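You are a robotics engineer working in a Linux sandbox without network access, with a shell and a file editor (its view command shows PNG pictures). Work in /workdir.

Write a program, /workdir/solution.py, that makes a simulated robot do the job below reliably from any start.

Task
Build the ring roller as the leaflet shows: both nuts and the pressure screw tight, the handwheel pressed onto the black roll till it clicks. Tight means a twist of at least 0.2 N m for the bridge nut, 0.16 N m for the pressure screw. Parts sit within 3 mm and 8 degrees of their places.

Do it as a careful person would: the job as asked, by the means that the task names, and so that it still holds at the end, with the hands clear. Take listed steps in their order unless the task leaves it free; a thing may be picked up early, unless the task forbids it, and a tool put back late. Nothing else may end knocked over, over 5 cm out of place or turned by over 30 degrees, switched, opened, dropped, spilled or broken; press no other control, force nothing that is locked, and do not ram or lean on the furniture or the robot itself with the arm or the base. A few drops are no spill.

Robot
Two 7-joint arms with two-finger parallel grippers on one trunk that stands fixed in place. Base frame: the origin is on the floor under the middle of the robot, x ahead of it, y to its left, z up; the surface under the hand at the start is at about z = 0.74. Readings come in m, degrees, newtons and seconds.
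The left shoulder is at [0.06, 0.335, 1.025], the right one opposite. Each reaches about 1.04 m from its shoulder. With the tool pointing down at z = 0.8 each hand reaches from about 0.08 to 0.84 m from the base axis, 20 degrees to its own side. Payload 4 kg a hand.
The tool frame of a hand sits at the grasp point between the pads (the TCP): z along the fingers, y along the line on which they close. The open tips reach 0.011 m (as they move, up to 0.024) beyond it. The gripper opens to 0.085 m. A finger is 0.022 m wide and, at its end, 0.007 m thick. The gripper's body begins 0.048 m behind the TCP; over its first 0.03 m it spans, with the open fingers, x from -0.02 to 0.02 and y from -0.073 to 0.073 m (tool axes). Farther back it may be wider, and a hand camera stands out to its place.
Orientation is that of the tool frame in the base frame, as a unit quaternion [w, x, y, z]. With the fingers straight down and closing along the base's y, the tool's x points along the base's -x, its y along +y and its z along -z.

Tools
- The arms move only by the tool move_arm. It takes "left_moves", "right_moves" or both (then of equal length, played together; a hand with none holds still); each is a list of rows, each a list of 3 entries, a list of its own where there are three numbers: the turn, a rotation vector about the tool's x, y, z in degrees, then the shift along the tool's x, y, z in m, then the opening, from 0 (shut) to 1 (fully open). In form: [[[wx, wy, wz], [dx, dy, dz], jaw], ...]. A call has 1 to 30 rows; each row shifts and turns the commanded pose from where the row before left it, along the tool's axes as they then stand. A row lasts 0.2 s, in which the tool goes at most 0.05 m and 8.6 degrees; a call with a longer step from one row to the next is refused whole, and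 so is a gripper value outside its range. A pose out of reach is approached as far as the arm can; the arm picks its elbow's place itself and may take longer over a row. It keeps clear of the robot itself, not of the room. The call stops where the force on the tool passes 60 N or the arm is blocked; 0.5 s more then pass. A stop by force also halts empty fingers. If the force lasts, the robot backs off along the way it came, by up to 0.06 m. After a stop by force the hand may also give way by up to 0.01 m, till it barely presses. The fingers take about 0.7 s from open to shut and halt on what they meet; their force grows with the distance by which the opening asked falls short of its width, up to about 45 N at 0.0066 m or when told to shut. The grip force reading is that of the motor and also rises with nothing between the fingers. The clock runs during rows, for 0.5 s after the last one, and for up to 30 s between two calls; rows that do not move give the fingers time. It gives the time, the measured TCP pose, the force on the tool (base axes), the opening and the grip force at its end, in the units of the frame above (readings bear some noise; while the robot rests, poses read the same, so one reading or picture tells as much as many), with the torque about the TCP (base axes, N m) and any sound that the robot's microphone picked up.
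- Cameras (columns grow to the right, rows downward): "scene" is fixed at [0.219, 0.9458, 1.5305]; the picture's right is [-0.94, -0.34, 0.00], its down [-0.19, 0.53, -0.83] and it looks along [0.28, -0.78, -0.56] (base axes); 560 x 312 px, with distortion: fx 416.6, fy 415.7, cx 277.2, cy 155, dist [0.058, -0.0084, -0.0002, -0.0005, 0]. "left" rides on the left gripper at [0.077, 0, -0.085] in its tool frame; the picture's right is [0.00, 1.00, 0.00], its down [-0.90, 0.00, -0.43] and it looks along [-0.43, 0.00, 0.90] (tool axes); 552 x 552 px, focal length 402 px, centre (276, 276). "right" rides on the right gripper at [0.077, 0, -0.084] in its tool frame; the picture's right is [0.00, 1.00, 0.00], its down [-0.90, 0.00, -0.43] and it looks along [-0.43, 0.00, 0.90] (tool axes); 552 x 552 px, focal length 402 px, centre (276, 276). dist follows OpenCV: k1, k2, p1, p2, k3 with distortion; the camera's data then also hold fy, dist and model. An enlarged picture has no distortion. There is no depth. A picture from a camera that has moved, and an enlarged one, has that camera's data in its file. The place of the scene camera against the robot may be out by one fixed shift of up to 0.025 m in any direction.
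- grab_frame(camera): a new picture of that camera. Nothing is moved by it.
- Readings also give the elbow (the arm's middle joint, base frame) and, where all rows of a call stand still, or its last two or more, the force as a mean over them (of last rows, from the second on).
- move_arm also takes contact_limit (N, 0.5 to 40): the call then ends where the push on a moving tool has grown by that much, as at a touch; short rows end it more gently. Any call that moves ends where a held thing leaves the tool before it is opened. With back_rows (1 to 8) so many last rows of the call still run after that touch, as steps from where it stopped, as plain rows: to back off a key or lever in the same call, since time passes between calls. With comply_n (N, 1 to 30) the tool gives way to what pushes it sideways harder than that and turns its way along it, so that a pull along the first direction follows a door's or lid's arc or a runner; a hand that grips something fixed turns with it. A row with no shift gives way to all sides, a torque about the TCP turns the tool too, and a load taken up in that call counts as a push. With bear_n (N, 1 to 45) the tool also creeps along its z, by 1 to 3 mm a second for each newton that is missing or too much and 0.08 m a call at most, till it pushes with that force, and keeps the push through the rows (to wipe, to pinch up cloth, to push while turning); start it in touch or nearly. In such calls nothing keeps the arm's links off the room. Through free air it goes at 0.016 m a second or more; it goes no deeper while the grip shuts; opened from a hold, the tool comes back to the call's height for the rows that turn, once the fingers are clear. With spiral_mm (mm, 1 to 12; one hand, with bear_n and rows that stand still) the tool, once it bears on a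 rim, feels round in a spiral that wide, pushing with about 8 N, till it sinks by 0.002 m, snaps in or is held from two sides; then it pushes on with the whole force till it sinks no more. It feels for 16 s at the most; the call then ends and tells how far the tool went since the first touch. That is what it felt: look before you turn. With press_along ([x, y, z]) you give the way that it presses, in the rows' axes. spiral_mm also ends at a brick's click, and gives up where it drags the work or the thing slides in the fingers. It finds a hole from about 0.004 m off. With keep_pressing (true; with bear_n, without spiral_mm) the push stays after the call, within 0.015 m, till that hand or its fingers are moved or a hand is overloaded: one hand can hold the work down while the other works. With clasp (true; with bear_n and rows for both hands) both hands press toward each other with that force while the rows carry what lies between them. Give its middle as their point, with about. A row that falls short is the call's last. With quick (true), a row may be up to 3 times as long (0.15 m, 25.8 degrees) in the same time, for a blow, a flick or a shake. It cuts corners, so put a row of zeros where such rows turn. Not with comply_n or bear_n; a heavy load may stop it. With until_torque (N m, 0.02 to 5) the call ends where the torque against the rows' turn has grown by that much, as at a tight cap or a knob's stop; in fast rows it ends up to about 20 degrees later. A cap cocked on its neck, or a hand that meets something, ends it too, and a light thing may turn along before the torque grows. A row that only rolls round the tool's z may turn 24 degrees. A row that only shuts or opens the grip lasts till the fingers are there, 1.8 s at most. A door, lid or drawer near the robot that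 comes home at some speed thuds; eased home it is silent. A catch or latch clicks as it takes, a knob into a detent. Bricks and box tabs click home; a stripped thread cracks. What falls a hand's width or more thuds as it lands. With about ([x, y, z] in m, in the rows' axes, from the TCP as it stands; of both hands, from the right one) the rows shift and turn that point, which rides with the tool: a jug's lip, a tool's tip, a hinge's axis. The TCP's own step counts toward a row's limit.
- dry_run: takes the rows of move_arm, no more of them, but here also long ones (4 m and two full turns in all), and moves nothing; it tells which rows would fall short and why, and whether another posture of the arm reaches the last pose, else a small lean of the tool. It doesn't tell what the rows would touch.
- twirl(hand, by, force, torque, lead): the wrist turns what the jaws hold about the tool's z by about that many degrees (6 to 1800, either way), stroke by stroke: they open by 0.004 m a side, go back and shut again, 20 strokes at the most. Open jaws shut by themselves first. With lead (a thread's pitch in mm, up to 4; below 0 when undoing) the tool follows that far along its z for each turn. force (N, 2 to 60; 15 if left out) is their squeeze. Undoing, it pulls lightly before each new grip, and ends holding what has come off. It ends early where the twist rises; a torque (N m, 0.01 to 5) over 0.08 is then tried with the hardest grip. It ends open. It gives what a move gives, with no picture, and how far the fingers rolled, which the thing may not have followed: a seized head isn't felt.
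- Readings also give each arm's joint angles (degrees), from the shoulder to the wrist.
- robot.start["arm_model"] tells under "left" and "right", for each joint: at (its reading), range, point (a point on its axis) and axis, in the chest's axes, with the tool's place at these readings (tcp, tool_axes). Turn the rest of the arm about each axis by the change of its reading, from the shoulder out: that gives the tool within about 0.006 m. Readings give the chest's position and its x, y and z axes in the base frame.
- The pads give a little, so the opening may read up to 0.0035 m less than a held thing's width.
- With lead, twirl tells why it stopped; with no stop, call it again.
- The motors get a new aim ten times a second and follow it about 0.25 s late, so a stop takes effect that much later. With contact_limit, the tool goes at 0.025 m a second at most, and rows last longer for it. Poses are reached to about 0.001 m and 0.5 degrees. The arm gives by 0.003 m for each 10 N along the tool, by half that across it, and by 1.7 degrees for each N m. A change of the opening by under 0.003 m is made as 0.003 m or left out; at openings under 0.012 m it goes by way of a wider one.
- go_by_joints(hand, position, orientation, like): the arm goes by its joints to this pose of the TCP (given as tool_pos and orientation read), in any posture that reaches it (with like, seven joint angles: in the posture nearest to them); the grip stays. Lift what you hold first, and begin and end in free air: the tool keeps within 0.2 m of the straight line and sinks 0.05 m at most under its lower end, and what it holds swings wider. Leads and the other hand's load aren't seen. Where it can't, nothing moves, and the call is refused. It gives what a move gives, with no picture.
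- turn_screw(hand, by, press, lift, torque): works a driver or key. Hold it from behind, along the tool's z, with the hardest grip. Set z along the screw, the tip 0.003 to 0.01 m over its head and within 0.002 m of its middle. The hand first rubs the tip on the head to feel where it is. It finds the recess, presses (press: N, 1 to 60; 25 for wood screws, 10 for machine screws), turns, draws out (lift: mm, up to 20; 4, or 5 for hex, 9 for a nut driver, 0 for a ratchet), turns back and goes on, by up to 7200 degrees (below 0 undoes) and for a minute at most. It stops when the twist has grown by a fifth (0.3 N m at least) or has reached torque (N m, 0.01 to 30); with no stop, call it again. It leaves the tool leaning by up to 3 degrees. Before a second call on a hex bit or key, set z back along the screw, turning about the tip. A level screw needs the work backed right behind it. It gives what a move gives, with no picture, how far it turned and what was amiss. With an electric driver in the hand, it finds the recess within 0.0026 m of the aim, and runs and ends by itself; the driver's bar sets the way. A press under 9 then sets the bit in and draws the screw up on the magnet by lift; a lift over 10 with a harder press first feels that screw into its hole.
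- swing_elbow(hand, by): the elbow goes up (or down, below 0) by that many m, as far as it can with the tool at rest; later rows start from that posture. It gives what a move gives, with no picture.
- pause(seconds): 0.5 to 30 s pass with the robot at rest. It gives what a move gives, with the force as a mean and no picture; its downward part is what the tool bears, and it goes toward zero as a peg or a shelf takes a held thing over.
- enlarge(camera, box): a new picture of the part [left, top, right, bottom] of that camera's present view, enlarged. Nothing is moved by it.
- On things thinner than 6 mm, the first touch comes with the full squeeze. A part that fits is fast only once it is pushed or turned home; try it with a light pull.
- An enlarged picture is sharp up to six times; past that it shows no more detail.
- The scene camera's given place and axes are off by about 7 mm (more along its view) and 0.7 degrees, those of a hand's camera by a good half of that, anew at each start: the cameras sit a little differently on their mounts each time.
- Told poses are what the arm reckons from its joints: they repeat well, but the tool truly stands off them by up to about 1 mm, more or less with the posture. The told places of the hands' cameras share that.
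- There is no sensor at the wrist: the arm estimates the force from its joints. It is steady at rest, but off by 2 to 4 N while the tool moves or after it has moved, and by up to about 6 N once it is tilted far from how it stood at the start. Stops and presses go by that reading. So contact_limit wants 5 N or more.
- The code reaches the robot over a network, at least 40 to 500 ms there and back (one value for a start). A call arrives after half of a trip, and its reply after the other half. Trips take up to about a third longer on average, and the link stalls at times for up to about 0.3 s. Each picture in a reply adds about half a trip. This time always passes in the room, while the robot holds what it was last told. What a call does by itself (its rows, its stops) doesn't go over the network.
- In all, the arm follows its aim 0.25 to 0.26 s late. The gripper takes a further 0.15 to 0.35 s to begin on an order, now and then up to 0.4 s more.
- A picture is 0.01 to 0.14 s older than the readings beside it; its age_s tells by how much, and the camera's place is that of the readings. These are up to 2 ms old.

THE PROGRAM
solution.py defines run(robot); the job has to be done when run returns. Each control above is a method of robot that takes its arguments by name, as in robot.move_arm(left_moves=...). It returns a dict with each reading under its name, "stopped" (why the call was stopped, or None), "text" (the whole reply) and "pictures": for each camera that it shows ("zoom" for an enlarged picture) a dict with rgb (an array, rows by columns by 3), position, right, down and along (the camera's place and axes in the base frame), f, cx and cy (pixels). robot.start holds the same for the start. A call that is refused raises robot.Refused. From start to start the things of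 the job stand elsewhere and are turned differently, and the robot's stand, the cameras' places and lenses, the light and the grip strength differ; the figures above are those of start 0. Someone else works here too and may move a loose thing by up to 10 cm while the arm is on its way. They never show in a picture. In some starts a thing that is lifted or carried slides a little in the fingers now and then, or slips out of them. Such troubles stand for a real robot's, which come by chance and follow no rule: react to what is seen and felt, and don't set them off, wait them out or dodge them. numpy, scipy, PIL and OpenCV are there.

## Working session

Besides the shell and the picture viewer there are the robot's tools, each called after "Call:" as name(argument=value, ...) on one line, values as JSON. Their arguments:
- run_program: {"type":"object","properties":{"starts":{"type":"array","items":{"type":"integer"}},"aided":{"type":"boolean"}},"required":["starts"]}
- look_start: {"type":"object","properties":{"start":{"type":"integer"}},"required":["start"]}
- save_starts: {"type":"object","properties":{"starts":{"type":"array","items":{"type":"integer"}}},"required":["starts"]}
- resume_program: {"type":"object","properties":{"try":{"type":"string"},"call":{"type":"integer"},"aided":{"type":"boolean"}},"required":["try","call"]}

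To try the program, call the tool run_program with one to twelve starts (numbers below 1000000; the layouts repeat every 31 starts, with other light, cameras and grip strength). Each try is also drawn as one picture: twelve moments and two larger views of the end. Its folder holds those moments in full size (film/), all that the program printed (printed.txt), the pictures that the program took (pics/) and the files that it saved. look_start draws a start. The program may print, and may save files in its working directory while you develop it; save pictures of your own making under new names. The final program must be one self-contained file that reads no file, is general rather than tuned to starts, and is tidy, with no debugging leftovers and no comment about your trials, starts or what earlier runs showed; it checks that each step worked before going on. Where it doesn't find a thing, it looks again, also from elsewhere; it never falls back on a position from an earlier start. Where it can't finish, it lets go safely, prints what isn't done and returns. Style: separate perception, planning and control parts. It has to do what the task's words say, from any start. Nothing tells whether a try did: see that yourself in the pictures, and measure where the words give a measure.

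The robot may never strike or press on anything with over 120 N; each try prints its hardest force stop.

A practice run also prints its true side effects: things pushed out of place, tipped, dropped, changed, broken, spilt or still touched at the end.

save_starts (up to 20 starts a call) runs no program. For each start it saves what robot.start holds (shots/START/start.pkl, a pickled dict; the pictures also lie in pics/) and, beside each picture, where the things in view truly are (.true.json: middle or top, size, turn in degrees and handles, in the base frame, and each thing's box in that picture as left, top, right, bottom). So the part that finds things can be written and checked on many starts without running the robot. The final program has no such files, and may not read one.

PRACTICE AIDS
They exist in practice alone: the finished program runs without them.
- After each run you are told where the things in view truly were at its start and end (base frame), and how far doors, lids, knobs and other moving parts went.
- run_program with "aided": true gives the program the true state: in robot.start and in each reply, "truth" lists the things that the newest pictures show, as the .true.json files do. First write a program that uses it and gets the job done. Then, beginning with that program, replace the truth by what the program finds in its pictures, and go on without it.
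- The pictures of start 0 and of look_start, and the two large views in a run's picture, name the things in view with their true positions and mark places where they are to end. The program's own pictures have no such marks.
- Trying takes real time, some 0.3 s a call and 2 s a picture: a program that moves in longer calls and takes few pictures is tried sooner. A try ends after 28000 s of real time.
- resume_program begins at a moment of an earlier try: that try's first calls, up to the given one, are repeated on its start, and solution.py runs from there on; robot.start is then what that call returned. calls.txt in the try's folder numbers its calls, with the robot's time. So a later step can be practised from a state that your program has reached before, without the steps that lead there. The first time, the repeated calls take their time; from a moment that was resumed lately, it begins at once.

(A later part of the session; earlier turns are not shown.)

```bash
cd /workdir && cat dev/build.sh && cat dev/main_x.py && ls dev dev/src && wc -l dev/src/*.py && diff -r dev/src_018 dev/src | head -300
```

```text
#!/bin/bash
# usage: build.sh [main-file]  -> solution.py = src + dev tail + main ; no argument: final file
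cd /workdir
if [ -z "$1" ]; then cat dev/src/*.py > solution.py; else cat dev/src/*.py dev/tail.py "$1" > solution.py; fi
python3 -c "compile(open('solution.py').read(),'s','exec')" && wc -l solution.py

Dev.cap = 2300
dev:
base0.py
build.sh
cal0_left.pkl
cal0_right.pkl
e1.py
e2.py
e3.py
e4.py
e5.py
e6.py
e7.py
ed.py
f0.txt
f1.txt
fake.py
fitshape.py
fk.sh
greys.pkl
lay.py
lay2.py
lg.sh
lib.py
lib0.py
m.png
m1.png
m2.png
main_res.py
main_survey.py
main_x.py
mont.py
off.py
offs.py
recs.pkl
rep.sh
rng.sh
shapes0.py
src
src_016
src_017
src_018
t1.py
t10.py
t11.py
t12.py
t13.py
t14.py
t15.py
t16.py
t17.py
t18.py
t19.py
t2.py
t20.py
t21.py
t22.py
t23.py
t24.py
t25.py
t26.py
t27.py
t3.py
t4.py
t5.py
t6.py
t7.py
t8.py
t9.py
tail.py
views.py

dev/src:
00_head.py
10_models.py
20_see.py
25_find.py
30_plan.py
40_hand.py
50_job.py
   222 dev/src/00_head.py
   265 dev/src/10_models.py
   175 dev/src/20_see.py
   359 dev/src/25_find.py
   548 dev/src/30_plan.py
   342 dev/src/40_hand.py
   268 dev/src/50_job.py
  2179 total
diff -r dev/src_018/25_find.py dev/src/25_find.py
326,328c326,333
<     slid, slid_score = max((fit_pose(shape, slide, [view], NEAR_SEARCH[1:], give=(2, 1.2 * MM))
<                             for slide in slides[:6]), key=lambda fit: fit[1])
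<     return (slid_score, slid) if slid_score > score + 0.04 else (score, pose)
---
>     fits = [fit_pose(shape, slide, [view], NEAR_SEARCH[1:], give=(2, 1.2 * MM)) for slide in slides[:6]]
> 
>     def doubt(slid):
>         travel = np.linalg.norm(apply(slid, shape.middle) - apply(pose, shape.middle))
>         return min(0.04 + 0.018 * travel / MM + 0.007 * angle_apart(slid, pose), 0.25)
> 
>     slid, slid_score = max(fits, key=lambda fit: fit[1] - doubt(fit[0]))
>     return (slid_score, slid) if slid_score - doubt(slid) > score else (score, pose)
diff -r dev/src_018/30_plan.py dev/src/30_plan.py
15c15
< HARDEST_PRESS, WRIST_TORQUE, HAND_MOMENT = 40, 8.0, 2.2
---
> HARDEST_PRESS, WRIST_TORQUE, HAND_MOMENT = 45, 9.0, 2.2
102c102,103
<         """For each tool pose, the largest torque on a joint of the wrist while the tool pushes."""
---
>         """For each tool pose, the largest torque on a joint of the wrist while the tool pushes,
>         with the elbow up or drifted to either side."""
104,106c105,108
<         slope = pitch + elbow
<         forearm = np.c_[np.cos(heading) * np.sin(slope), np.sin(heading) * np.sin(slope), np.cos(slope)]
<         axes = np.array([forearm, unit(np.cross(forearm, tools[:, :3, 2]))])
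---
>         out = np.c_[np.cos(heading), np.sin(heading), 0 * heading]
>         forearm = out * np.sin(pitch + elbow)[:, None] + np.outer(np.cos(pitch + elbow), Z)
>         forearms = unit([forearm + drift * np.cross(Z, out) for drift in (-0.25, 0, 0.25)])
>         axes = np.vstack([forearms, unit(np.cross(forearms, tools[:, :3, 2]))])
281a284,294
> def blindness(tools, pose, seat, terrain):
>     """For each tool pose at a seat, a cost for what its camera can't see: the seat's mouth,
>     or how a part leans that shows it only its head."""
>     shape, way = seat.kind.shape, terrain.back[:3, :3].T @ seat.way
>     middle = apply(pose, shape.middle)
>     hidden = ~terrain.in_sight(shift(*-seat.depth * way) @ tools, middle + 0.012 * way * (1, 1, -1))
>     aslant = np.degrees(np.arccos(unit((tools @ CAMERA_IN_TOOL)[:, :3, 3] - middle)[:, 2]))
>     head_on = np.clip((24 - aslant) / 6, 0, 1) * bool(seat.twist)
>     return 4 * hidden + head_on * (shape.middle[2] / (6 * MM)) ** 2
> 
> 
298c311
<         strains += [4 * np.maximum(arm.wrist_load(tried, push) - WRIST_TORQUE, 0) for arm in arms]
---
>         strains += [2.5 * np.maximum(arm.wrist_load(tried, push) - WRIST_TORQUE, 0) for arm in arms]
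308,311c321
<                 way = terrain.back[:3, :3].T @ seat.way
<                 mouth = apply(pose, kind.shape.middle) + 0.012 * way * (1, 1, -1)
<                 hidden = ~terrain.in_sight(shift(*-seat.depth * way) @ tried[rows], mouth)
<                 strains[:, rows[hidden]] += 4
---
>                 strains[:, rows] += blindness(tried[rows], pose, seat, terrain)
diff -r dev/src_018/50_job.py dev/src/50_job.py
4c4,5
< PRESS_FORCES = range(16, HARDEST_PRESS + 1, 6)
---
> PRESS_STROKE = 38 * MM  # the arm gives by most of this
> PRESSES = ((16, 1.4 * MM), (24, 1.4 * MM), (32, 1.4 * MM), (40, 1.4 * MM), (40, 4 * MM))  # N, row
24c25,27
<             if not part.caught:
---
>             if part.caught:
>                 self.gauge(hand, part, leg.goal.seat, leg.goal.seat.depth)
>             else:
115,122c118,125
<         start = hand.pose
<         push = straight(start, moved(start, 0.025 * self.way(seat)), MM) + [start] * 2
<         for force in PRESS_FORCES:
<             if not hand.clicked:
<                 hand.follow(push, contact_limit=force)
<         if not hand.clicked:
<             hand.arm.dislikes.append(start)
<             raise Setback(f"the {hand.load.kind.name} does not click")
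---
>         for force, step in PRESSES:
>             start = hand.aim
>             push = straight(start, moved(start, PRESS_STROKE * self.way(seat)), step)
>             hand.follow(push + [start] * 2, contact_limit=force)
>             if hand.clicked:
>                 return
>         hand.arm.dislikes.append(hand.aim)
>         raise Setback(f"the {hand.load.kind.name} does not click")
```

```bash
cd /workdir && cat dev/src/40_hand.py dev/src/50_job.py
```

```text
# ======================================================================================
# Control
# ======================================================================================


class Setback(Exception):
    """A move did not go as planned; the job looks again and tries anew."""


class DeadEnd(Setback):
    """There is no part that could be taken."""


class Slip(Setback):
    """A part has fallen out of the fingers."""

    def __init__(self, part, point):
        super().__init__(f"the {part.kind.name} slipped out of the fingers")
        self.part, self.point = part, point


class Hand:
    """One arm with its gripper and camera. readings is shared with the other hand."""

    def __init__(self, robot, side, readings):
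        self.robot, self.side, self.readings = robot, side, readings
        chest = pose_of(np.transpose(readings["chest axes"]), readings["chest position"])
        self.arm = Arm(readings["arm_model"][side], chest)
        self.lens = View(readings["pictures"][side])
        self.camera = inverse(self.pose) @ self.lens.told
        self.mount, self.tint, self.calibrated = np.eye(4), np.zeros(2), False
        self.aim, self.samples = self.pose, 1
        self.opening = FULL_OPENING
        self.load, self.grip, self.grip_width = None, None, 0.0
        self.clicked = False

    def reading(self, name):
        return np.array(self.readings[f"{self.side}_{name}"], float)

    @property
    def pose(self):
        rotation = Rotation.from_quat(np.roll(self.reading("orientation"), -1)).as_matrix()
        return pose_of(rotation, self.reading("tool_pos"))

    @property
    def width(self):
        return float(self.reading("width"))

    @property
    def joints(self):
        return np.radians(self.reading("joint angles"))

    def call(self, control, **arguments):
        try:
            reply = getattr(self.robot, control)(**arguments)
        except self.robot.Refused as refusal:
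            raise Setback(f"{control} was refused: {refusal}") from refusal
        self.readings.update(reply)
        self.clicked |= any(sound in str(reply.get("heard")) for sound in ("snap", "click"))
        return reply

    def reckon(self, as_told=False):
        """Updates the pose at which the motors aim. The arm settles a little off it each time,
        so the readings are averaged for as long as the arm does as it is told."""
        near = distance(self.aim, self.pose) < 2.5 * MM and angle_apart(self.aim, self.pose) < 1.5
        self.samples = min(self.samples + 1, 6) if as_told and near else 1
        self.aim = blend(self.aim, self.pose, 1 / self.samples)

    def follow(self, poses, openings=None, **options):
        """Moves through the poses, one a row. Gives the last reply."""
        openings = openings or [self.opening] * len(poses)
        for first in range(0, len(poses), 30):
            rows, way = [], [self.aim] + list(poses[first:first + 30])
            for last, pose, self.opening in zip(way, way[1:], openings[first:]):
                step = inverse(last) @ pose
                rows.append([np.round(np.degrees(vector_of(step)), 4).tolist(),
                             np.round(step[:3, 3], 6).tolist(),
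                             float(np.clip(self.opening / FULL_OPENING, 0, 1))])
            reply = self.call("move_arm", **{f"{self.side}_moves": rows}, **options)
            self.aim = way[-1]
            if reply["stopped"]:
                near = int(np.argmin([rows_between(pose, self.pose) for pose in way]))
                self.aim = min(respaced(way[max(near - 1, 0):near + 2], 0.005),
                               key=lambda pose: rows_between(pose, self.pose))
            self.reckon("bear_n" not in options and "measured" not in str(reply["stopped"]))
            if self.load and self.width < 4 * MM:
                part, self.load = self.load, None
                raise Slip(part, self.pose[:3, 3])
            if reply["stopped"]:
                break
        return reply

    def go(self, *goals, step=0.04, **options):
        """Moves straight from goal to goal."""
        way = [self.aim] + [self.within_reach(goal) for goal in goals]
        return self.follow([pose for ends in zip(way, way[1:]) for pose in straight(*ends, step)], **options)

    def within_reach(self, tool):
        return self.arm.within_reach(tool, self.grip[:3, 3] if self.load else 0.02 * Z)

    def raise_elbow(self, always):
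        """Swings the elbow back up if it has drifted to one side."""
        upright = self.arm.skeleton(self.arm.posture(self.pose))
        drift = np.linalg.norm(upright - self.arm.skeleton(self.joints), axis=1).max()
        if drift > (0.02 if always else 0.09) and (always or np.isfinite(self.arm.strain(self.pose))):
            self.call("swing_elbow", hand=self.side, by=0.25)
            self.reckon()

    def set_opening(self, opening):
        self.follow([self.aim], [opening])
        self.reckon()

    def twirl(self, degrees, torque):
        """Turns what is between the fingers down its thread. Gives whether it came tight."""
        reply = self.call("twirl", hand=self.side, by=degrees, force=20, torque=torque,
                          lead=THREAD_PITCH / MM)
        self.reckon()
        self.opening = self.width
        return "rose to the torque" in str(reply["stopped"])

    def view(self, around=None):
        """A picture; enlarged to show the points around, if there are any."""
        if around is None:
            view = View(self.call("grab_frame", camera=self.side)["pictures"][self.side])
        else:
            self.lens.camera = self.pose @ self.camera @ self.mount
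            pixels, size = self.lens.project(around), int(self.lens.size.min())
            side = int(np.clip(np.ptp(pixels, axis=0).max(), size / 6, size))
            corner = np.clip((pixels.min(0) + pixels.max(0) - side) / 2, 0, size - side).astype(int)
            view = View(self.call("enlarge", camera=self.side,
                                  box=[*corner.tolist(), *(corner + side).tolist()])["pictures"]["zoom"])
        return self.prepare(view)

    def prepare(self, view):
        """Tells a view of this camera how the camera sits, and that the hand is in its way."""
        view.camera, view.tint = view.told @ self.mount, self.tint
        view.blockers = [(fingers(int(round(min(self.width, FULL_OPENING) / MM))), self.pose),
                         (PALM, self.pose)]
        return view


class Mover:
    """Moves the hands over the bench, one at a time, clear of everything on it."""

    def __init__(self, hands, bench):
        self.hands, self.bench, self.active = hands, bench, None

    def other(self, hand):
        return self.hands[hand is self.hands[0]]

    def travel(self, hand, goal, opening=None):
        other, lane = self.other(hand), lane_of(hand.arm, hand.joints, goal)
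        if cdist(other.arm.skeleton(other.joints), lane).min() < 0.25:
            self._reach(other, resting_places(other.arm, lane, self.bench))
        if not self._reach(hand, [goal], opening):
            hand.arm.dislikes.append(goal)
            raise Setback(f"the {hand.side} arm has no clear way")
        self.active = hand

    def park(self, hand):
        """Takes a hand well away from the frame."""
        self._reach(hand, resting_places(hand.arm, self.bench.origin[None, :3, 3], self.bench))

    def _reach(self, hand, goals, opening=None):
        """Goes to the first of the goals to which there is a way."""
        opening = hand.opening if opening is None else opening
        terrain, other = Terrain(self.bench, [hand.load]), self.other(hand)
        points = [whole_hand(max(opening, hand.width))]
        if hand.load:
            points.append(apply(hand.grip, skin(hand.load.kind.shape, 7 * MM)))
        for attempt in range(2):
            hand.raise_elbow(always=attempt > 0)
            for goal in map(hand.within_reach, goals):
                path = plan_path(hand.arm, hand.joints, hand.aim, goal, np.vstack(points), terrain,
                                 other.arm.skeleton(other.joints))
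                if path:
                    wait = len(path) // 3
                    reply = hand.follow(path, [hand.opening] * wait + [opening] * (len(path) - wait))
                    if reply["stopped"] or distance(hand.pose, goal) > 0.02:
                        raise Setback(f"the {hand.side} arm fell short: {reply['stopped']}")
                    hand.raise_elbow(always=False)
                    return True
        return False


class Scout:
    """Looks for things with the hands' cameras, and keeps the bench up to date."""

    def __init__(self, mover):
        self.mover, self.hands, self.bench = mover, mover.hands, mover.bench
        self.lead = self.bench.origin[:3, 3]

    def aim(self, target, ranges, towards=-Z, hands=None, unlike=()):
        """Brings a camera to bear on a target, with the hand turned unlike the given poses.
        Gives the hand, or None if none gets there."""
        for _ in range(8):
            terrain, options = Terrain(self.bench), []
            for hand in hands or [hand for hand in self.hands if hand.calibrated]:
                tools, costs = viewpoints(hand.arm, hand.pose, target, ranges,
                                          self.bench.origin[:3, :3] @ towards, terrain)
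                for pose in unlike:
                    costs += 12 * np.exp(np.sum(tools[:, :3, :3] * pose[:3, :3], (1, 2)) - 3)
                    costs += 3 * np.exp(8 * (tools[:, :3, 2] @ pose[:3, 2] - 1))
                if len(costs):
                    options.append((costs.min() + 2 * (hand is not self.mover.active), hand,
                                    tools[costs.argmin()]))
            if not options:
                break
            _, hand, tool = min(options, key=lambda option: option[0])
            try:
                self.mover.travel(hand, tool, FULL_OPENING)
                return hand
            except Setback:
                hand.arm.dislikes.append(tool)
        return None

    def get_ready(self):
        """Calibrates the cameras and finds the leaflet. Gives the hands that can be used."""
        nearest_first = sorted(self.hands, key=lambda hand: np.linalg.norm(hand.arm.shoulder - self.lead))
        for hand in nearest_first * 2:
            self.calibrate(hand)
        self.find_leaflet()
        return [hand for hand in self.hands if hand.calibrated]

    def calibrate(self, hand):
        """Finds how a hand's camera sits, from views of the frame. The first hand to do so
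        also fixes the frame's place."""
        bench, sightings, poses = self.bench, [], []
        first, level = not self.mover.other(hand).calibrated, TABLE_HEIGHT - TABLE_LEVEL
        while not hand.calibrated and len(sightings) < 4 and len(poses) < 8:
            if not self.aim(apply(bench.origin, (0, 0, 0.04)), (0.3, 0.37, 0.45), (0, 0.4, -1), [hand], poses):
                break
            poses.append(hand.pose)
            view = hand.view(apply(bench.origin, FRAME.shape.corners * 1.3) if sightings else None)
            if not sightings:
                hand.tint = view.tint = board_tint(view, bench.origin)
            seen, score = sight_frame(view, bench)
            if score > FAIR:
                sightings.append((view, seen))
                if first:
                    guess = pose_of(righted(seen, seen[:3, 2], 0 * Z)[:3, :3], (*seen[:2, 3], level))
                    hand.mount, bench.origin = calibrate(sightings, guess, 0.02)
                else:
                    hand.mount, _ = calibrate(sightings, bench.origin, MM)
        hand.calibrated |= len(sightings) >= 2 + first

    def find_leaflet(self):
        for aside in (0, 0.5, -0.5):
            hand = self.aim(apply(self.bench.origin, (0, 0.17, 0.02)), (0.45, 0.55), (aside, 1, -1.2))
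            if hand:
                pose, score = find_leaflet(hand.view(), self.bench)
                if score > LIKELY:
                    self.bench.leaflet = pose
                    return

    def lose(self, part, point):
        """Forgets a part; the search for it is to begin at the point."""
        self.bench.parts.remove(part)
        self.lead = self.bench.floor(point)

    def search(self):
        """Looks over the bench, outward from the lead, till every part is accounted for."""
        bench = self.bench
        grid = itertools.product(*(np.arange(low + 0.015, high, 0.03) for low, high in WORK_SPAN.T))
        cells = np.array([bench.floor(apply(bench.origin, (x, y, 0))) + 0.012 * Z for x, y in grid])
        cells = cells[LEAFLET.gap(apply(inverse(bench.leaflet), cells)) > 0.005]
        for towards in ((0, 0.1, -1), (0.6, 0.5, -1), (-0.6, 0.3, -1), (0, -0.5, -1)):
            unseen, last, riddles = cells, self.lead, []
            while bench.missing() and len(unseen):
                crowd = (cdist(unseen, unseen) < 0.14).sum(1) / 60 * (len(unseen) < len(cells))
                last = unseen[np.argmax(crowd - np.linalg.norm(unseen - last, axis=1)
                                        - np.linalg.norm(unseen - self.lead, axis=1))]
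                unseen = unseen[np.linalg.norm(unseen - last, axis=1) > 0.07]
                hand = self.aim(last, (0.36, 0.3, 0.45), towards)
                if hand:
                    view = hand.view()
                    riddles += self.take_stock(hand, view)
                    unseen = unseen[~in_free_view(view, unseen)]
            for colour, point in sorted(riddles, key=lambda riddle: np.linalg.norm(riddle[1] - self.lead))[:6]:
                if any(kind.colour == colour for kind in bench.missing()):
                    self.look_at(point, np.array(towards) * (-1, 1, 1) + (0.4, 0.2, 0))

    def look_at(self, point, towards=(0, 0.1, -1)):
        """Takes stock of what lies round a point."""
        hand = self.aim(point, (0.25, 0.32), towards)
        if hand:
            self.take_stock(hand, hand.view())

    def take_stock(self, hand, view):
        """Forgets the loose parts that are gone from a view, and notes those new in it.
        Gives the patches that remain unexplained, as (colour, point)."""
        bench, riddles = self.bench, []
        bench.parts = [part for part in bench.parts
                       if part.seat or part.caught or not is_gone(view, bench, part)]
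        for colour, point, radius in strange_patches(view, bench):
            wanted = colour != "grey" or any(kind.colour == colour for kind in bench.missing())
            if wanted and in_free_view(view, point[None])[0]:
                close = hand.view(point + (radius + 0.014) * np.vstack([np.eye(3), -np.eye(3)]))
                if not self.identify(close, colour, point, radius):
                    riddles.append((colour, point))
        return riddles

    def identify(self, view, colour, point, radius):
        """Notes the parts that make up a patch of colour. Gives whether they explain it."""
        bench = self.bench
        kinds = [kind for kind in LOOSE_KINDS
                 if kind.colour == colour and (kind in bench.missing() or bench.loose(kind))]
        for _ in range(3 * bool(kinds)):
            merit, kind, pose = recognise(view, bench, kinds, footings(view, bench, point), radius)
            if merit < (LIKELY if kind in bench.missing() else SURE):
                break
            if kind not in bench.missing():
                bench.parts.remove(min(bench.loose(kind), key=lambda part: distance(part.pose, pose)))
            bench.parts.append(Part(kind, pose))
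            rest = [patch for patch in strange_patches(view, bench, [colour])
                    if np.linalg.norm(patch[1] - point) < radius]
            if not rest:
                return True
            _, point, radius = rest[0]
        return False


def find_bench(robot, hands):
    """Finds the frame roughly, bringing the hands closer together if no camera shows it."""
    level = TABLE_HEIGHT - TABLE_LEVEL
    views = [View(robot.start["pictures"]["scene"])]
    views += [hand.prepare(View(robot.start["pictures"][hand.side])) for hand in hands]
    for attempt in range(6):
        found = [find_frame(view, level) for view in views]
        contrast, pose = max(found[1:] if max(found[1][0], found[2][0]) > SURE else found,
                             key=lambda result: result[0])
        if contrast > SURE:
            return Bench(pose)
        hand, other = hands[attempt % 2], hands[1 - attempt % 2]
        towards = (other.pose[:3, 3] - hand.pose[:3, 3]) * (1, 1, 0)
        step = unit(towards) * np.clip(np.linalg.norm(towards) - 0.35, 0, 0.16)
        hand.go(moved(hand.aim, step + 0.04 * Z))
        views = [View(hand.call("grab_frame", camera="scene")["pictures"]["scene"])]
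        views += [each.view() for each in hands]
    raise Setback("the frame is nowhere to be seen")


SEATED, TWIST_RESERVE = 2.2 * MM, 1.75
PRESS_STROKE = 38 * MM  # the arm gives by most of this
PRESSES = ((16, 1.4 * MM), (24, 1.4 * MM), (32, 1.4 * MM), (40, 1.4 * MM), (40, 4 * MM))  # N, row


class Fitter:
    """Picks parts up and puts them in their places."""

    def __init__(self, scout):
        self.scout, self.mover, self.bench = scout, scout.mover, scout.bench
        self.hands, self.unfound = scout.get_ready(), 0
        if not self.hands:
            raise Setback("neither camera gets a good look at the frame")

    def take(self, hand, part, leg):
        """Looks at the part from close by, and grips it if it still lies as planned."""
        planned, terrain = part.pose, Terrain(self.bench, [part])
        opening, above = terrain.opening_for(leg.tool, leg.width), leg.tool @ shift(z=-LOOK_BACK)
        self.mover.travel(hand, above, max(opening, 0.05))
        merit, pose = locate(hand.view(surroundings(part, 0.012)), self.bench, part)
        if merit < LIKELY:
            hand.arm.dislikes.append(leg.tool)
            if part.caught:
                self.gauge(hand, part, leg.goal.seat, leg.goal.seat.depth)
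            else:
                self.scout.lose(part, planned[:3, 3])
            raise Setback(f"the {part.kind.name} is not seen where it was")
        part.pose = pose
        tool = pose @ inverse(planned) @ leg.tool
        if distance(tool, leg.tool) > 6 * MM or angle_apart(tool, leg.tool) > 7:
            raise Setback(f"the {part.kind.name} lies differently")
        tool = moved(tool, Z * next((rise for rise in np.arange(0, 2.1, 0.5) * MM
                                     if terrain.fits_hand(moved(tool, rise * Z), leg.width)[0]), 0))
        hand.opening = opening
        hand.go(tool @ shift(z=0.01 - LOOK_BACK), tool, step=0.01, contact_limit=9)
        if distance(hand.pose, hand.within_reach(tool)) < 3 * MM:
            hand.set_opening(0.0)
            if -4 * MM < hand.width - leg.width < 3 * MM:
                grip, aimed = inverse(hand.pose) @ part.pose, inverse(tool) @ part.pose
                hand.load, hand.grip_width = part, hand.width
                hand.grip = moved(aimed, (grip - aimed)[:3, 3] * (1, 0, 1))
                return
            hand.set_opening(opening)
        hand.go(above)
        hand.arm.dislikes.append(tool)
        self.scout.look_at(pose[:3, 3])
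        raise Setback(f"the fingers did not shut on the {part.kind.name} as planned")

    def sight(self, hand, around=np.zeros((0, 3))):
        """Measures how the load sits in the fingers, in a view that also shows the points
        around. Gives the view, or None if the load can't be made out."""
        part = hand.load
        part.pose = hand.pose @ hand.grip
        view = hand.view(np.vstack([around, surroundings(part, 0.008)]))
        score, pose = locate_in_hand(view, part, hand.pose)
        if score < LIKELY:
            return None
        part.pose, hand.grip = pose, inverse(hand.pose) @ pose
        return view

    def put_down(self, hand, target):
        """Sets the load down on the board or in a cradle."""
        self.mover.travel(hand, moved(target, 0.035 * Z) @ inverse(hand.grip))
        self.sight(hand)
        part, tool = hand.load, target @ inverse(hand.grip)
        hand.go(moved(tool, 0.025 * Z))
        hand.go(moved(tool, -1.5 * MM * Z), step=0.004, contact_limit=5)
        self.let_go(hand, 0.03)
        part.pose = target

    def let_go(self, hand, rise):
        part, hand.load = hand.load, None
        part.pose = hand.pose @ hand.grip
        hand.opening = Terrain(self.bench, [part]).opening_for(hand.pose, hand.grip_width + MM)
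        hand.go(hand.aim, moved(hand.aim, rise * Z), step=0.02)

    def line_up(self, hand, seat, place):
        """Brings the load just before its seat, going by pictures that show both.
        Gives the load's pose for when it is home."""
        part, host, way = hand.load, self.bench.host(seat), self.way(seat)
        mouth = (host @ place)[:3, 3] - way * seat.depth
        for _ in range(3):
            grip, view = hand.grip, self.sight(hand, mouth + box((-0.035, 0.035), (-0.035, 0.035), [0]))
            if view is None:
                raise Setback(f"the {part.kind.name} can't be made out in the fingers")
            target = locate_host(view, self.bench, seat) @ place
            slid = distance(grip, hand.grip) > 3 * MM or angle_apart(grip, hand.grip) > 4
            if slid and not suits(part, hand.grip, hand.grip_width, host @ place, self.bench, hand.arm, seat):
                raise Setback(f"the {part.kind.name} has slid too far in the fingers")
            hand.go(moved(target, -way * (seat.depth + (10 if slid else 5) * MM)) @ inverse(hand.grip))
            if not slid:
                break
        return target

    def insert(self, hand, seat, target):
        """Brings the load into its seat, or onto its thread or shaft."""
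        place, way = inverse(self.bench.host(seat)) @ target, self.way(seat)
        enough = seat.depth - 3.5 * MM if seat.fastens else 2.5 * MM
        self.mover.travel(hand, moved(target, -way * (seat.depth + 0.014)) @ inverse(hand.grip))
        for attempt in range(4):
            tool = self.line_up(hand, seat, place) @ inverse(hand.grip)
            hand.go(moved(tool, way * MM), step=0.002, contact_limit=7)
            if attempt and (tool - hand.pose)[:3, 3] @ way > enough:
                hand.follow([hand.aim] * 2, bear_n=10, spiral_mm=3,
                            press_along=(way @ hand.aim[:3, :3]).tolist())
            short = (tool - hand.pose)[:3, 3] @ way
            if short < enough:
                hand.load.caught = seat.fastens
                return
            hand.go(moved(hand.aim, -way * (seat.depth + 0.012 - short)), step=0.015)
        hand.arm.dislikes.append(tool)
        raise Setback(f"the {hand.load.kind.name} does not go in")

    def press_home(self, hand, seat):
        """Presses the load onto its shaft, harder each time, till it clicks."""
        for force, step in PRESSES:
            start = hand.aim
            push = straight(start, moved(start, PRESS_STROKE * self.way(seat)), step)
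            hand.follow(push + [start] * 2, contact_limit=force)
            if hand.clicked:
                return
        hand.arm.dislikes.append(hand.aim)
        raise Setback(f"the {hand.load.kind.name} does not click")

    def carry(self, part, leg):
        hand, seat = self.hands[leg.arm], leg.goal.seat
        target = leg.end @ inverse(leg.tool) @ part.pose
        self.take(hand, part, leg)
        hand.clicked = False
        if not part.caught:
            hand.go(moved(hand.aim, 0.025 * Z), step=0.015)
            if seat is None:
                self.put_down(hand, target)
                return
            self.insert(hand, seat, target)
        if seat.pressed:
            self.press_home(hand, seat)
        self.let_go(hand, seat.depth + 0.02)
        if not seat.twist:
            self.confirm(hand, part, seat)

    def screw_home(self, part, seat):
        """Runs a part that stands on its thread down, and tightens it."""
        hand = min(self.hands, key=lambda hand: twirling_cost(part, hand.arm))
        opening = part.kind.grips[0][1] * MM + 2 * FINGER_GAPS[0]
        self.mover.travel(hand, twirling_pose(part, hand.arm, 0.035), opening)
        for _ in range(4):
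            if not self.gauge(hand, part, seat, seat.depth) < seat.depth:
                raise Setback(f"the {part.kind.name} is not on its thread")
            self.mover.travel(hand, twirling_pose(part, hand.arm, 0.03), opening)
            if hand.go(twirling_pose(part, hand.arm), step=0.005, contact_limit=9)["stopped"]:
                hand.go(moved(hand.aim, 0.02 * Z))
                raise Setback(f"the fingers don't get round the {part.kind.name}")
            tight = hand.twirl(1260, TWIST_RESERVE * seat.twist)
            hand.go(moved(hand.aim, 0.035 * Z))
            if tight:
                self.confirm(hand, part, seat)
                return
        raise Setback(f"the {part.kind.name} does not come tight")

    def way(self, seat):
        return self.bench.origin[:3, :3] @ seat.way

    def gauge(self, hand, part, seat, hoped):
        """Measures how far short of its seat a part stands, from further sides too unless it
        plainly is less than hoped. A part that is not there is given up as lost."""
        host, looks = self.bench.host(seat), [(0.0, np.inf, None)]
        part.pose = nearest_alike(part.kind, host @ seat.place, part.pose)
        for towards in (None, (0.3, 1, -1.3), (1, 0.3, -1.3), (-1, 0.3, -1.3)):
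            if towards:
                self.scout.aim(apply(part.pose, part.kind.shape.middle), (0.2, 0.27), towards, [hand])
            view = hand.view(surroundings(part, 0.025))
            home = locate_host(view, self.bench, seat) @ inverse(host) @ part.pose
            merit, short = locate_seated(view, self.bench, part, seat, home)
            plain = merit > FAIR and short < hoped
            looks.append((merit + 0.15 * plain, short, home))
            if plain:
                break
        merit, short, home = max(looks, key=lambda look: look[0])
        if merit < LIKELY:
            self.scout.lose(part, part.pose[:3, 3])
            return np.inf
        part.pose = moved(home, -short * self.way(seat))
        return short

    def confirm(self, hand, part, seat):
        if self.gauge(hand, part, seat, SEATED) > SEATED:
            raise Setback(f"the {part.kind.name} does not sit right")
        part.pose = nearest_alike(part.kind, self.bench.host(seat) @ seat.place, part.pose)
        part.seat, part.caught = seat, False

    def free_hands(self):
        """Lets go of whatever is still held, where that does no harm."""
        for hand in self.hands:
            if hand.load and hand.load.caught:
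                self.let_go(hand, 0.04)
            elif hand.load:
                hand.load.pose = hand.pose @ hand.grip
                self.put_down(hand, place_to_let_go(hand.load, hand.pose, hand.grip_width, self.bench, hand.arm))

    def look_for(self, kind):
        """Searches the bench if no part of the kind is known, or if any part has gone missing."""
        if len(self.bench.missing()) > self.unfound or not self.bench.loose(kind):
            self.scout.search()
        self.unfound = len(self.bench.missing())

    def choose(self, seat):
        """The part that is easiest to get into the seat, and its first carry."""
        bench, arms = self.bench, [hand.arm for hand in self.hands]
        parts = [bench.caught(seat)] if bench.caught(seat) else bench.loose(seat.kind)
        legs = [(part, first_leg(part, seat, bench, arms)) for part in parts]
        legs = [(part, leg) for part, leg in legs if leg]
        if not legs:
            for part in parts:
                if not part.caught:
                    self.scout.lose(part, part.pose[:3, 3])
            raise DeadEnd(f"no {seat.kind.name} is in sight and in reach")
        return min(legs, key=lambda option: option[1].cost)

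    def fill(self, seat):
        """Gets a part into the seat, by as many carries as it takes. Gives whether it did."""
        patience = 16
        for hand in self.hands:
            hand.arm.dislikes.clear()
        while patience > 0:
            patience -= 1
            try:
                self.free_hands()
                self.look_for(seat.kind)
                if seat.twist and self.bench.caught(seat):
                    self.screw_home(self.bench.caught(seat), seat)
                else:
                    self.carry(*self.choose(seat))
                if any(part.seat is seat for part in self.bench.parts):
                    return True
            except Setback as setback:
                print(f"{seat.name}: {setback}")
                if isinstance(setback, Slip):
                    self.scout.lose(setback.part, setback.point)
                patience -= 5 * isinstance(setback, DeadEnd)
        return False

    def finish(self):
        """Leaves the hands empty and clear of the bench."""
        for hand in self.mover.hands * 3:
            try:
                self.free_hands()
                if distance(hand.pose, self.bench.origin) < 0.35 or lowest(PALM, hand.pose) < TABLE_HEIGHT + 0.3:
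                    self.mover.park(hand)
            except Setback as setback:
                print(f"clearing the hands: {setback}")


def run(robot):
    readings = dict(robot.start)
    hands = [Hand(robot, side, readings) for side in ("left", "right")]
    undone = list(LEAFLET_STEPS)
    try:
        fitter = Fitter(Scout(Mover(hands, find_bench(robot, hands))))
    except Setback as setback:
        print(f"Nothing is done: {setback}.")
        return
    while undone and fitter.fill(undone[0]):
        undone.pop(0)
    fitter.finish()
    print(f"Not done: {', '.join(seat.name for seat in undone)}." if undone else "The ring roller is built.")
```

```bash
cd /workdir && cat dev/rep.sh dev/tail.py; ls; ls tries 2>/dev/null | tail -30
```

```text
#!/bin/bash
# one-screen report of a run: rep.sh run
for d in $(ls -d /workdir/runs/$(printf %03d $1)_start* | sort -V); do
echo "== $(basename $d) $(grep -c LEG $d/log.txt) legs; $(grep END $d/log.txt)"
grep -E "PRINT|CRASH|Error|STRIPTEST|crack|thud|blocked|passed" $d/log.txt | sed -E -e "s/ p \[.* q \[[^]]*\]//" -e "s/; the commanded.*//" -e 's/ +/ /g' -e 's/PRINT //' | grep -v "roller is built" | cut -c1-150
done


# ---------------------------------------------------------------- dev harness (not in the final file)
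import pickle, time, traceback, os
np.set_printoptions(precision=2, suppress=True, linewidth=200)
KINDS = {k.name: k for k in LOOSE_KINDS + (FRAME,)}
SEATS = {s.name: s for s in LEAFLET_STEPS}
class Dev:
    calls = 0; t = 0; t0 = time.time(); n = 0; job = None; truth = None; logf = None; loud = False; cap = 1800
def log(*a):
    if Dev.logf is None: Dev.logf = open('log.txt', 'a')
    print(f'[{Dev.calls} {Dev.t:.0f}s]', *a, file=Dev.logf, flush=True)
class Spy:
    def __init__(s, robot): s.r = robot; s.start = robot.start; s.Refused = robot.Refused
    def __getattr__(s, name):
        def f(**k):
            Dev.calls += 1
            if Dev.t > Dev.cap: raise RuntimeError('time cap')
            r = getattr(s.r, name)(**k)
            Dev.t = r.get('t', Dev.t)
            if r.get('truth'): Dev.truth = r['truth']
            if 'left_tool_pos' in r:
                h = k.get('hand') or ('left' if 'left_moves' in k else 'right')
                rows = k.get(h + '_moves', [])
                extra = {a: b for a, b in r.items() if not a.startswith(('left_', 'right_', 'chest')) and 'joints allow' not in a and a not in ('t', 'text', 'pictures', 'stopped', 'truth')}
                log('   ', name, h[0], len(rows), {a: b for a, b in k.items() if 'moves' not in a and a != 'hand'} or '', 'p', r[h + '_tool_pos'], 'F', r[h + '_contact_force'], 'T', r[h + '_wrist_torque'], 'w', r[h + '_width'], 'q', np.round(r[h + '_joint angles']).astype(int), r['stopped'] or '', extra or '')
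            return r
        return f
def bench_state(b):
    return dict(origin=b.origin, leaflet=b.leaflet, parts=[(p.kind.name, p.pose, p.seat and p.seat.name) for p in b.parts], caught=[p.caught for p in b.parts])
def bench_from(d):
    b = Bench(d['origin']); b.leaflet = d['leaflet']; b.parts = [Part(KINDS[k], p, s and SEATS[s]) for k, p, s in d['parts'] if k in KINDS]; return b
def checkpoint(job, name):
    hs = [dict(aim=h.aim, samples=h.samples, camera=h.camera, mount=h.mount, tint=h.tint, calibrated=h.calibrated, opening=h.opening, grip=h.grip, grip_width=h.grip_width,
               load=job.bench.parts.index(h.load) if h.load in job.bench.parts else None) for h in job.hands]
    pickle.dump(dict(start=Dev.start, bench=bench_state(job.bench), hands=hs, calls=Dev.calls, readings={k: v for k, v in job.hands[0].readings.items() if k != 'pictures'}), open(f'ck_{name.replace(" ", "_")}.pkl', 'wb'))
    log('CHECKPOINT', name, 'calls', Dev.calls, f'real {time.time() - Dev.t0:.0f}')
def restore(robot, path):
    d = pickle.load(open(path, 'rb')); Dev.start = d['start']; Dev.calls = d['calls']
    rd = dict(d['start']); hands = [Hand(robot, s, rd) for s in ('left', 'right')]
    rd.update(d['readings']); rd.update({k: v for k, v in robot.start.items() if k != 'pictures'})
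    b = bench_from(d['bench'])
    for h, s in zip(hands, d['hands']):
        h.aim = h.pose; h.__dict__.update(s); h.load = None if s['load'] is None else b.parts[s['load']]
    job = Fitter.__new__(Fitter); job.mover = Mover(hands, b); job.scout = Scout(job.mover); job.bench = b; job.hands = hands; job.unfound = 0
    return job
def local(p):
    L = inverse(Dev.job.bench.origin) @ p
    return f'{L[:3, 3] * 1000} z{L[:3, 2]} x{L[:3, 0]}'
def wrap(name, show, cls=None):
    old = getattr(cls, name) if cls else globals()[name]
    def f(*a, **k):
        t = time.time(); r = old(*a, **k)
        m = show(r, *a, **k)
        if m: log(name, m, f'({time.time() - t:.1f}s)')
        return r
    setattr(cls, name, f) if cls else globals().__setitem__(name, f)
def keep_view(v, hand, *a):
    Dev.n = Dev.calls; v.n = Dev.n
    ok, jpg = cv2.imencode('.png', v.rgb)
    pickle.dump(dict(png=jpg, f=v.f, centre=v.centre, told=v.told, camera=v.camera, tint=v.tint, tool=hand.pose, width=hand.width, side=hand.side,
                     bench=Dev.job and bench_state(Dev.job.bench), truth=Dev.truth, load=hand.load and (hand.load.kind.name, hand.grip)), open(f'v{Dev.n:04d}.pkl', 'wb'))
wrap('view', keep_view, Hand)
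def vs_truth(kind, pose):
    if not Dev.truth or kind is None: return ''
    T = [t for t in (Dev.truth['things'] if isinstance(Dev.truth, dict) else Dev.truth) if 'centre' in t]
    if not T: return ''
    c = apply(pose, kind.shape.middle); t = min(T, key=lambda t: np.linalg.norm(c - t['centre']))
    return f"| truth {t['name']} d{(c - t['centre']) * 1000} tilt {angle_between(pose[:3, 2], Z):.0f}/{t.get('tilt')}"
wrap('recognise', lambda r, v, *a: f'v{v.n} {r[0]:.2f} ' + (f'{r[1].name} {local(r[2])} {vs_truth(r[1], r[2])}' if r[1] else ''))
wrap('locate', lambda r, v, b, p: f'v{v.n} {r[0]:.2f} {p.kind.name} moved {(r[1] - p.pose)[:3, 3] * 1000} {angle_apart(r[1], p.pose):.1f}d {vs_truth(p.kind, r[1])}')
wrap('locate_in_hand', lambda r, v, p, T: f'v{v.n} {r[0]:.2f} tool-d {T[:3, :3].T @ (apply(r[1], p.kind.shape.middle) - apply(p.pose, p.kind.shape.middle)) * 1000} {np.degrees(T[:3, :3].T @ vector_of(r[1] @ inverse(p.pose)))}')
wrap('locate_host', lambda r, v, b, s: f'v{v.n} {edge_score(s.host.shape, r, [v], [(p.kind.shape, p.pose) for p in b.parts if p.kind is not s.host]):.2f} {s.host.name} d {(inverse(b.host(s)) @ r)[:3, 3] * 1000} {np.degrees(vector_of(inverse(b.host(s)) @ r))}')
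wrap('locate_seated', lambda r, v, b, p, *a: f'v{v.n} {p.kind.name} {r[0]:.2f} short {r[1] * 1000:.1f}')
wrap('sight_frame', lambda r, v, b: f'v{v.n} {r[1]:.2f} {(r[0] - b.origin)[:3, 3] * 1000}')
wrap('calibrate', lambda r, vs, p, l: f'{len(vs)} mount {np.degrees(vector_of(r[0]))} {r[0][:3, 3] * 1000} frame {r[1][:3, 3] * 1000} yaw {np.degrees(np.arctan2(r[1][1, 0], r[1][0, 0])):.2f}')
wrap('find_leaflet', lambda r, v, b: f'v{v.n} {r[1]:.2f} {local(r[0])}')
wrap('look_for', lambda r, s, k: not os.path.exists('ck_survey.pkl') and checkpoint(s, 'survey'), Fitter)
_take = Fitter.take
def take(s, hand, part, leg):
    log('LEG', part.kind.name, hand.side, f'cost {leg.cost:.1f} w {leg.width * 1000:.0f} from', local(part.pose), 'to', leg.goal.seat.name if leg.goal.seat else local(leg.goal.pose), f'tilts {angle_between(leg.tool[:3, 2], -Z):.0f} {angle_between(leg.end[:3, 2], -Z):.0f}')
    return _take(s, hand, part, leg)
Fitter.take = take
wrap('fill', lambda r, s, seat: (checkpoint(s, seat.name), f'{seat.name} {r}')[1], Fitter)
wrap('insert', lambda r, s, h, seat, t: f'short {(t @ inverse(h.grip) - h.pose)[:3, 3] @ s.way(seat) * 1000:.1f}', Fitter)
_go = Hand.go
def go(s, *a, **k):
    goal = s.within_reach(a[-1]); r = _go(s, *a, **k)
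    if Dev.job: log('        off', Dev.job.bench.origin[:3, :3].T @ (s.pose - goal)[:3, 3] * 1000, f'{angle_apart(s.pose, goal):.2f}d')
    return r
Hand.go = go
_init = Scout.__init__
def init(s, *a):
    _init(s, *a); Dev.job = s
Scout.__init__ = init
_print = print
def print(*a, **k):
    if 'file' not in k: log('PRINT', *a)
    if "file" in k or Dev.loud: _print(*a, **k)
_run = run
def run(robot):
    Dev.start = robot.start
    Dev.number = int(os.getcwd().split('start')[-1]) if os.getcwd().split('start')[-1].isdigit() else -1
    try:
        globals().get('before', lambda: 0)()
        _run(Spy(robot))
    except Exception:
        log('CRASH', traceback.format_exc()[-900:])
    log('END', f'real {time.time() - Dev.t0:.0f}')
dev
pics
runs
shots
solution.py
start0
```

```bash
cd /workdir && ls runs | sed 's/.*start//' | sort -n | uniq | tr '\n' ' '; echo; dev/build.sh dev/main_x.py; df -h /workdir | tail -1; du -sh runs
```

```text
0 2 3 5 6 8 9 11 14 16 17 18 19 20 24 27 28 34 37 39 40 42 45 47 48 51 55 58 59 
2290 solution.py
/dev/vda        252G  5.2G   77G   7% /
3.6G	runs
```

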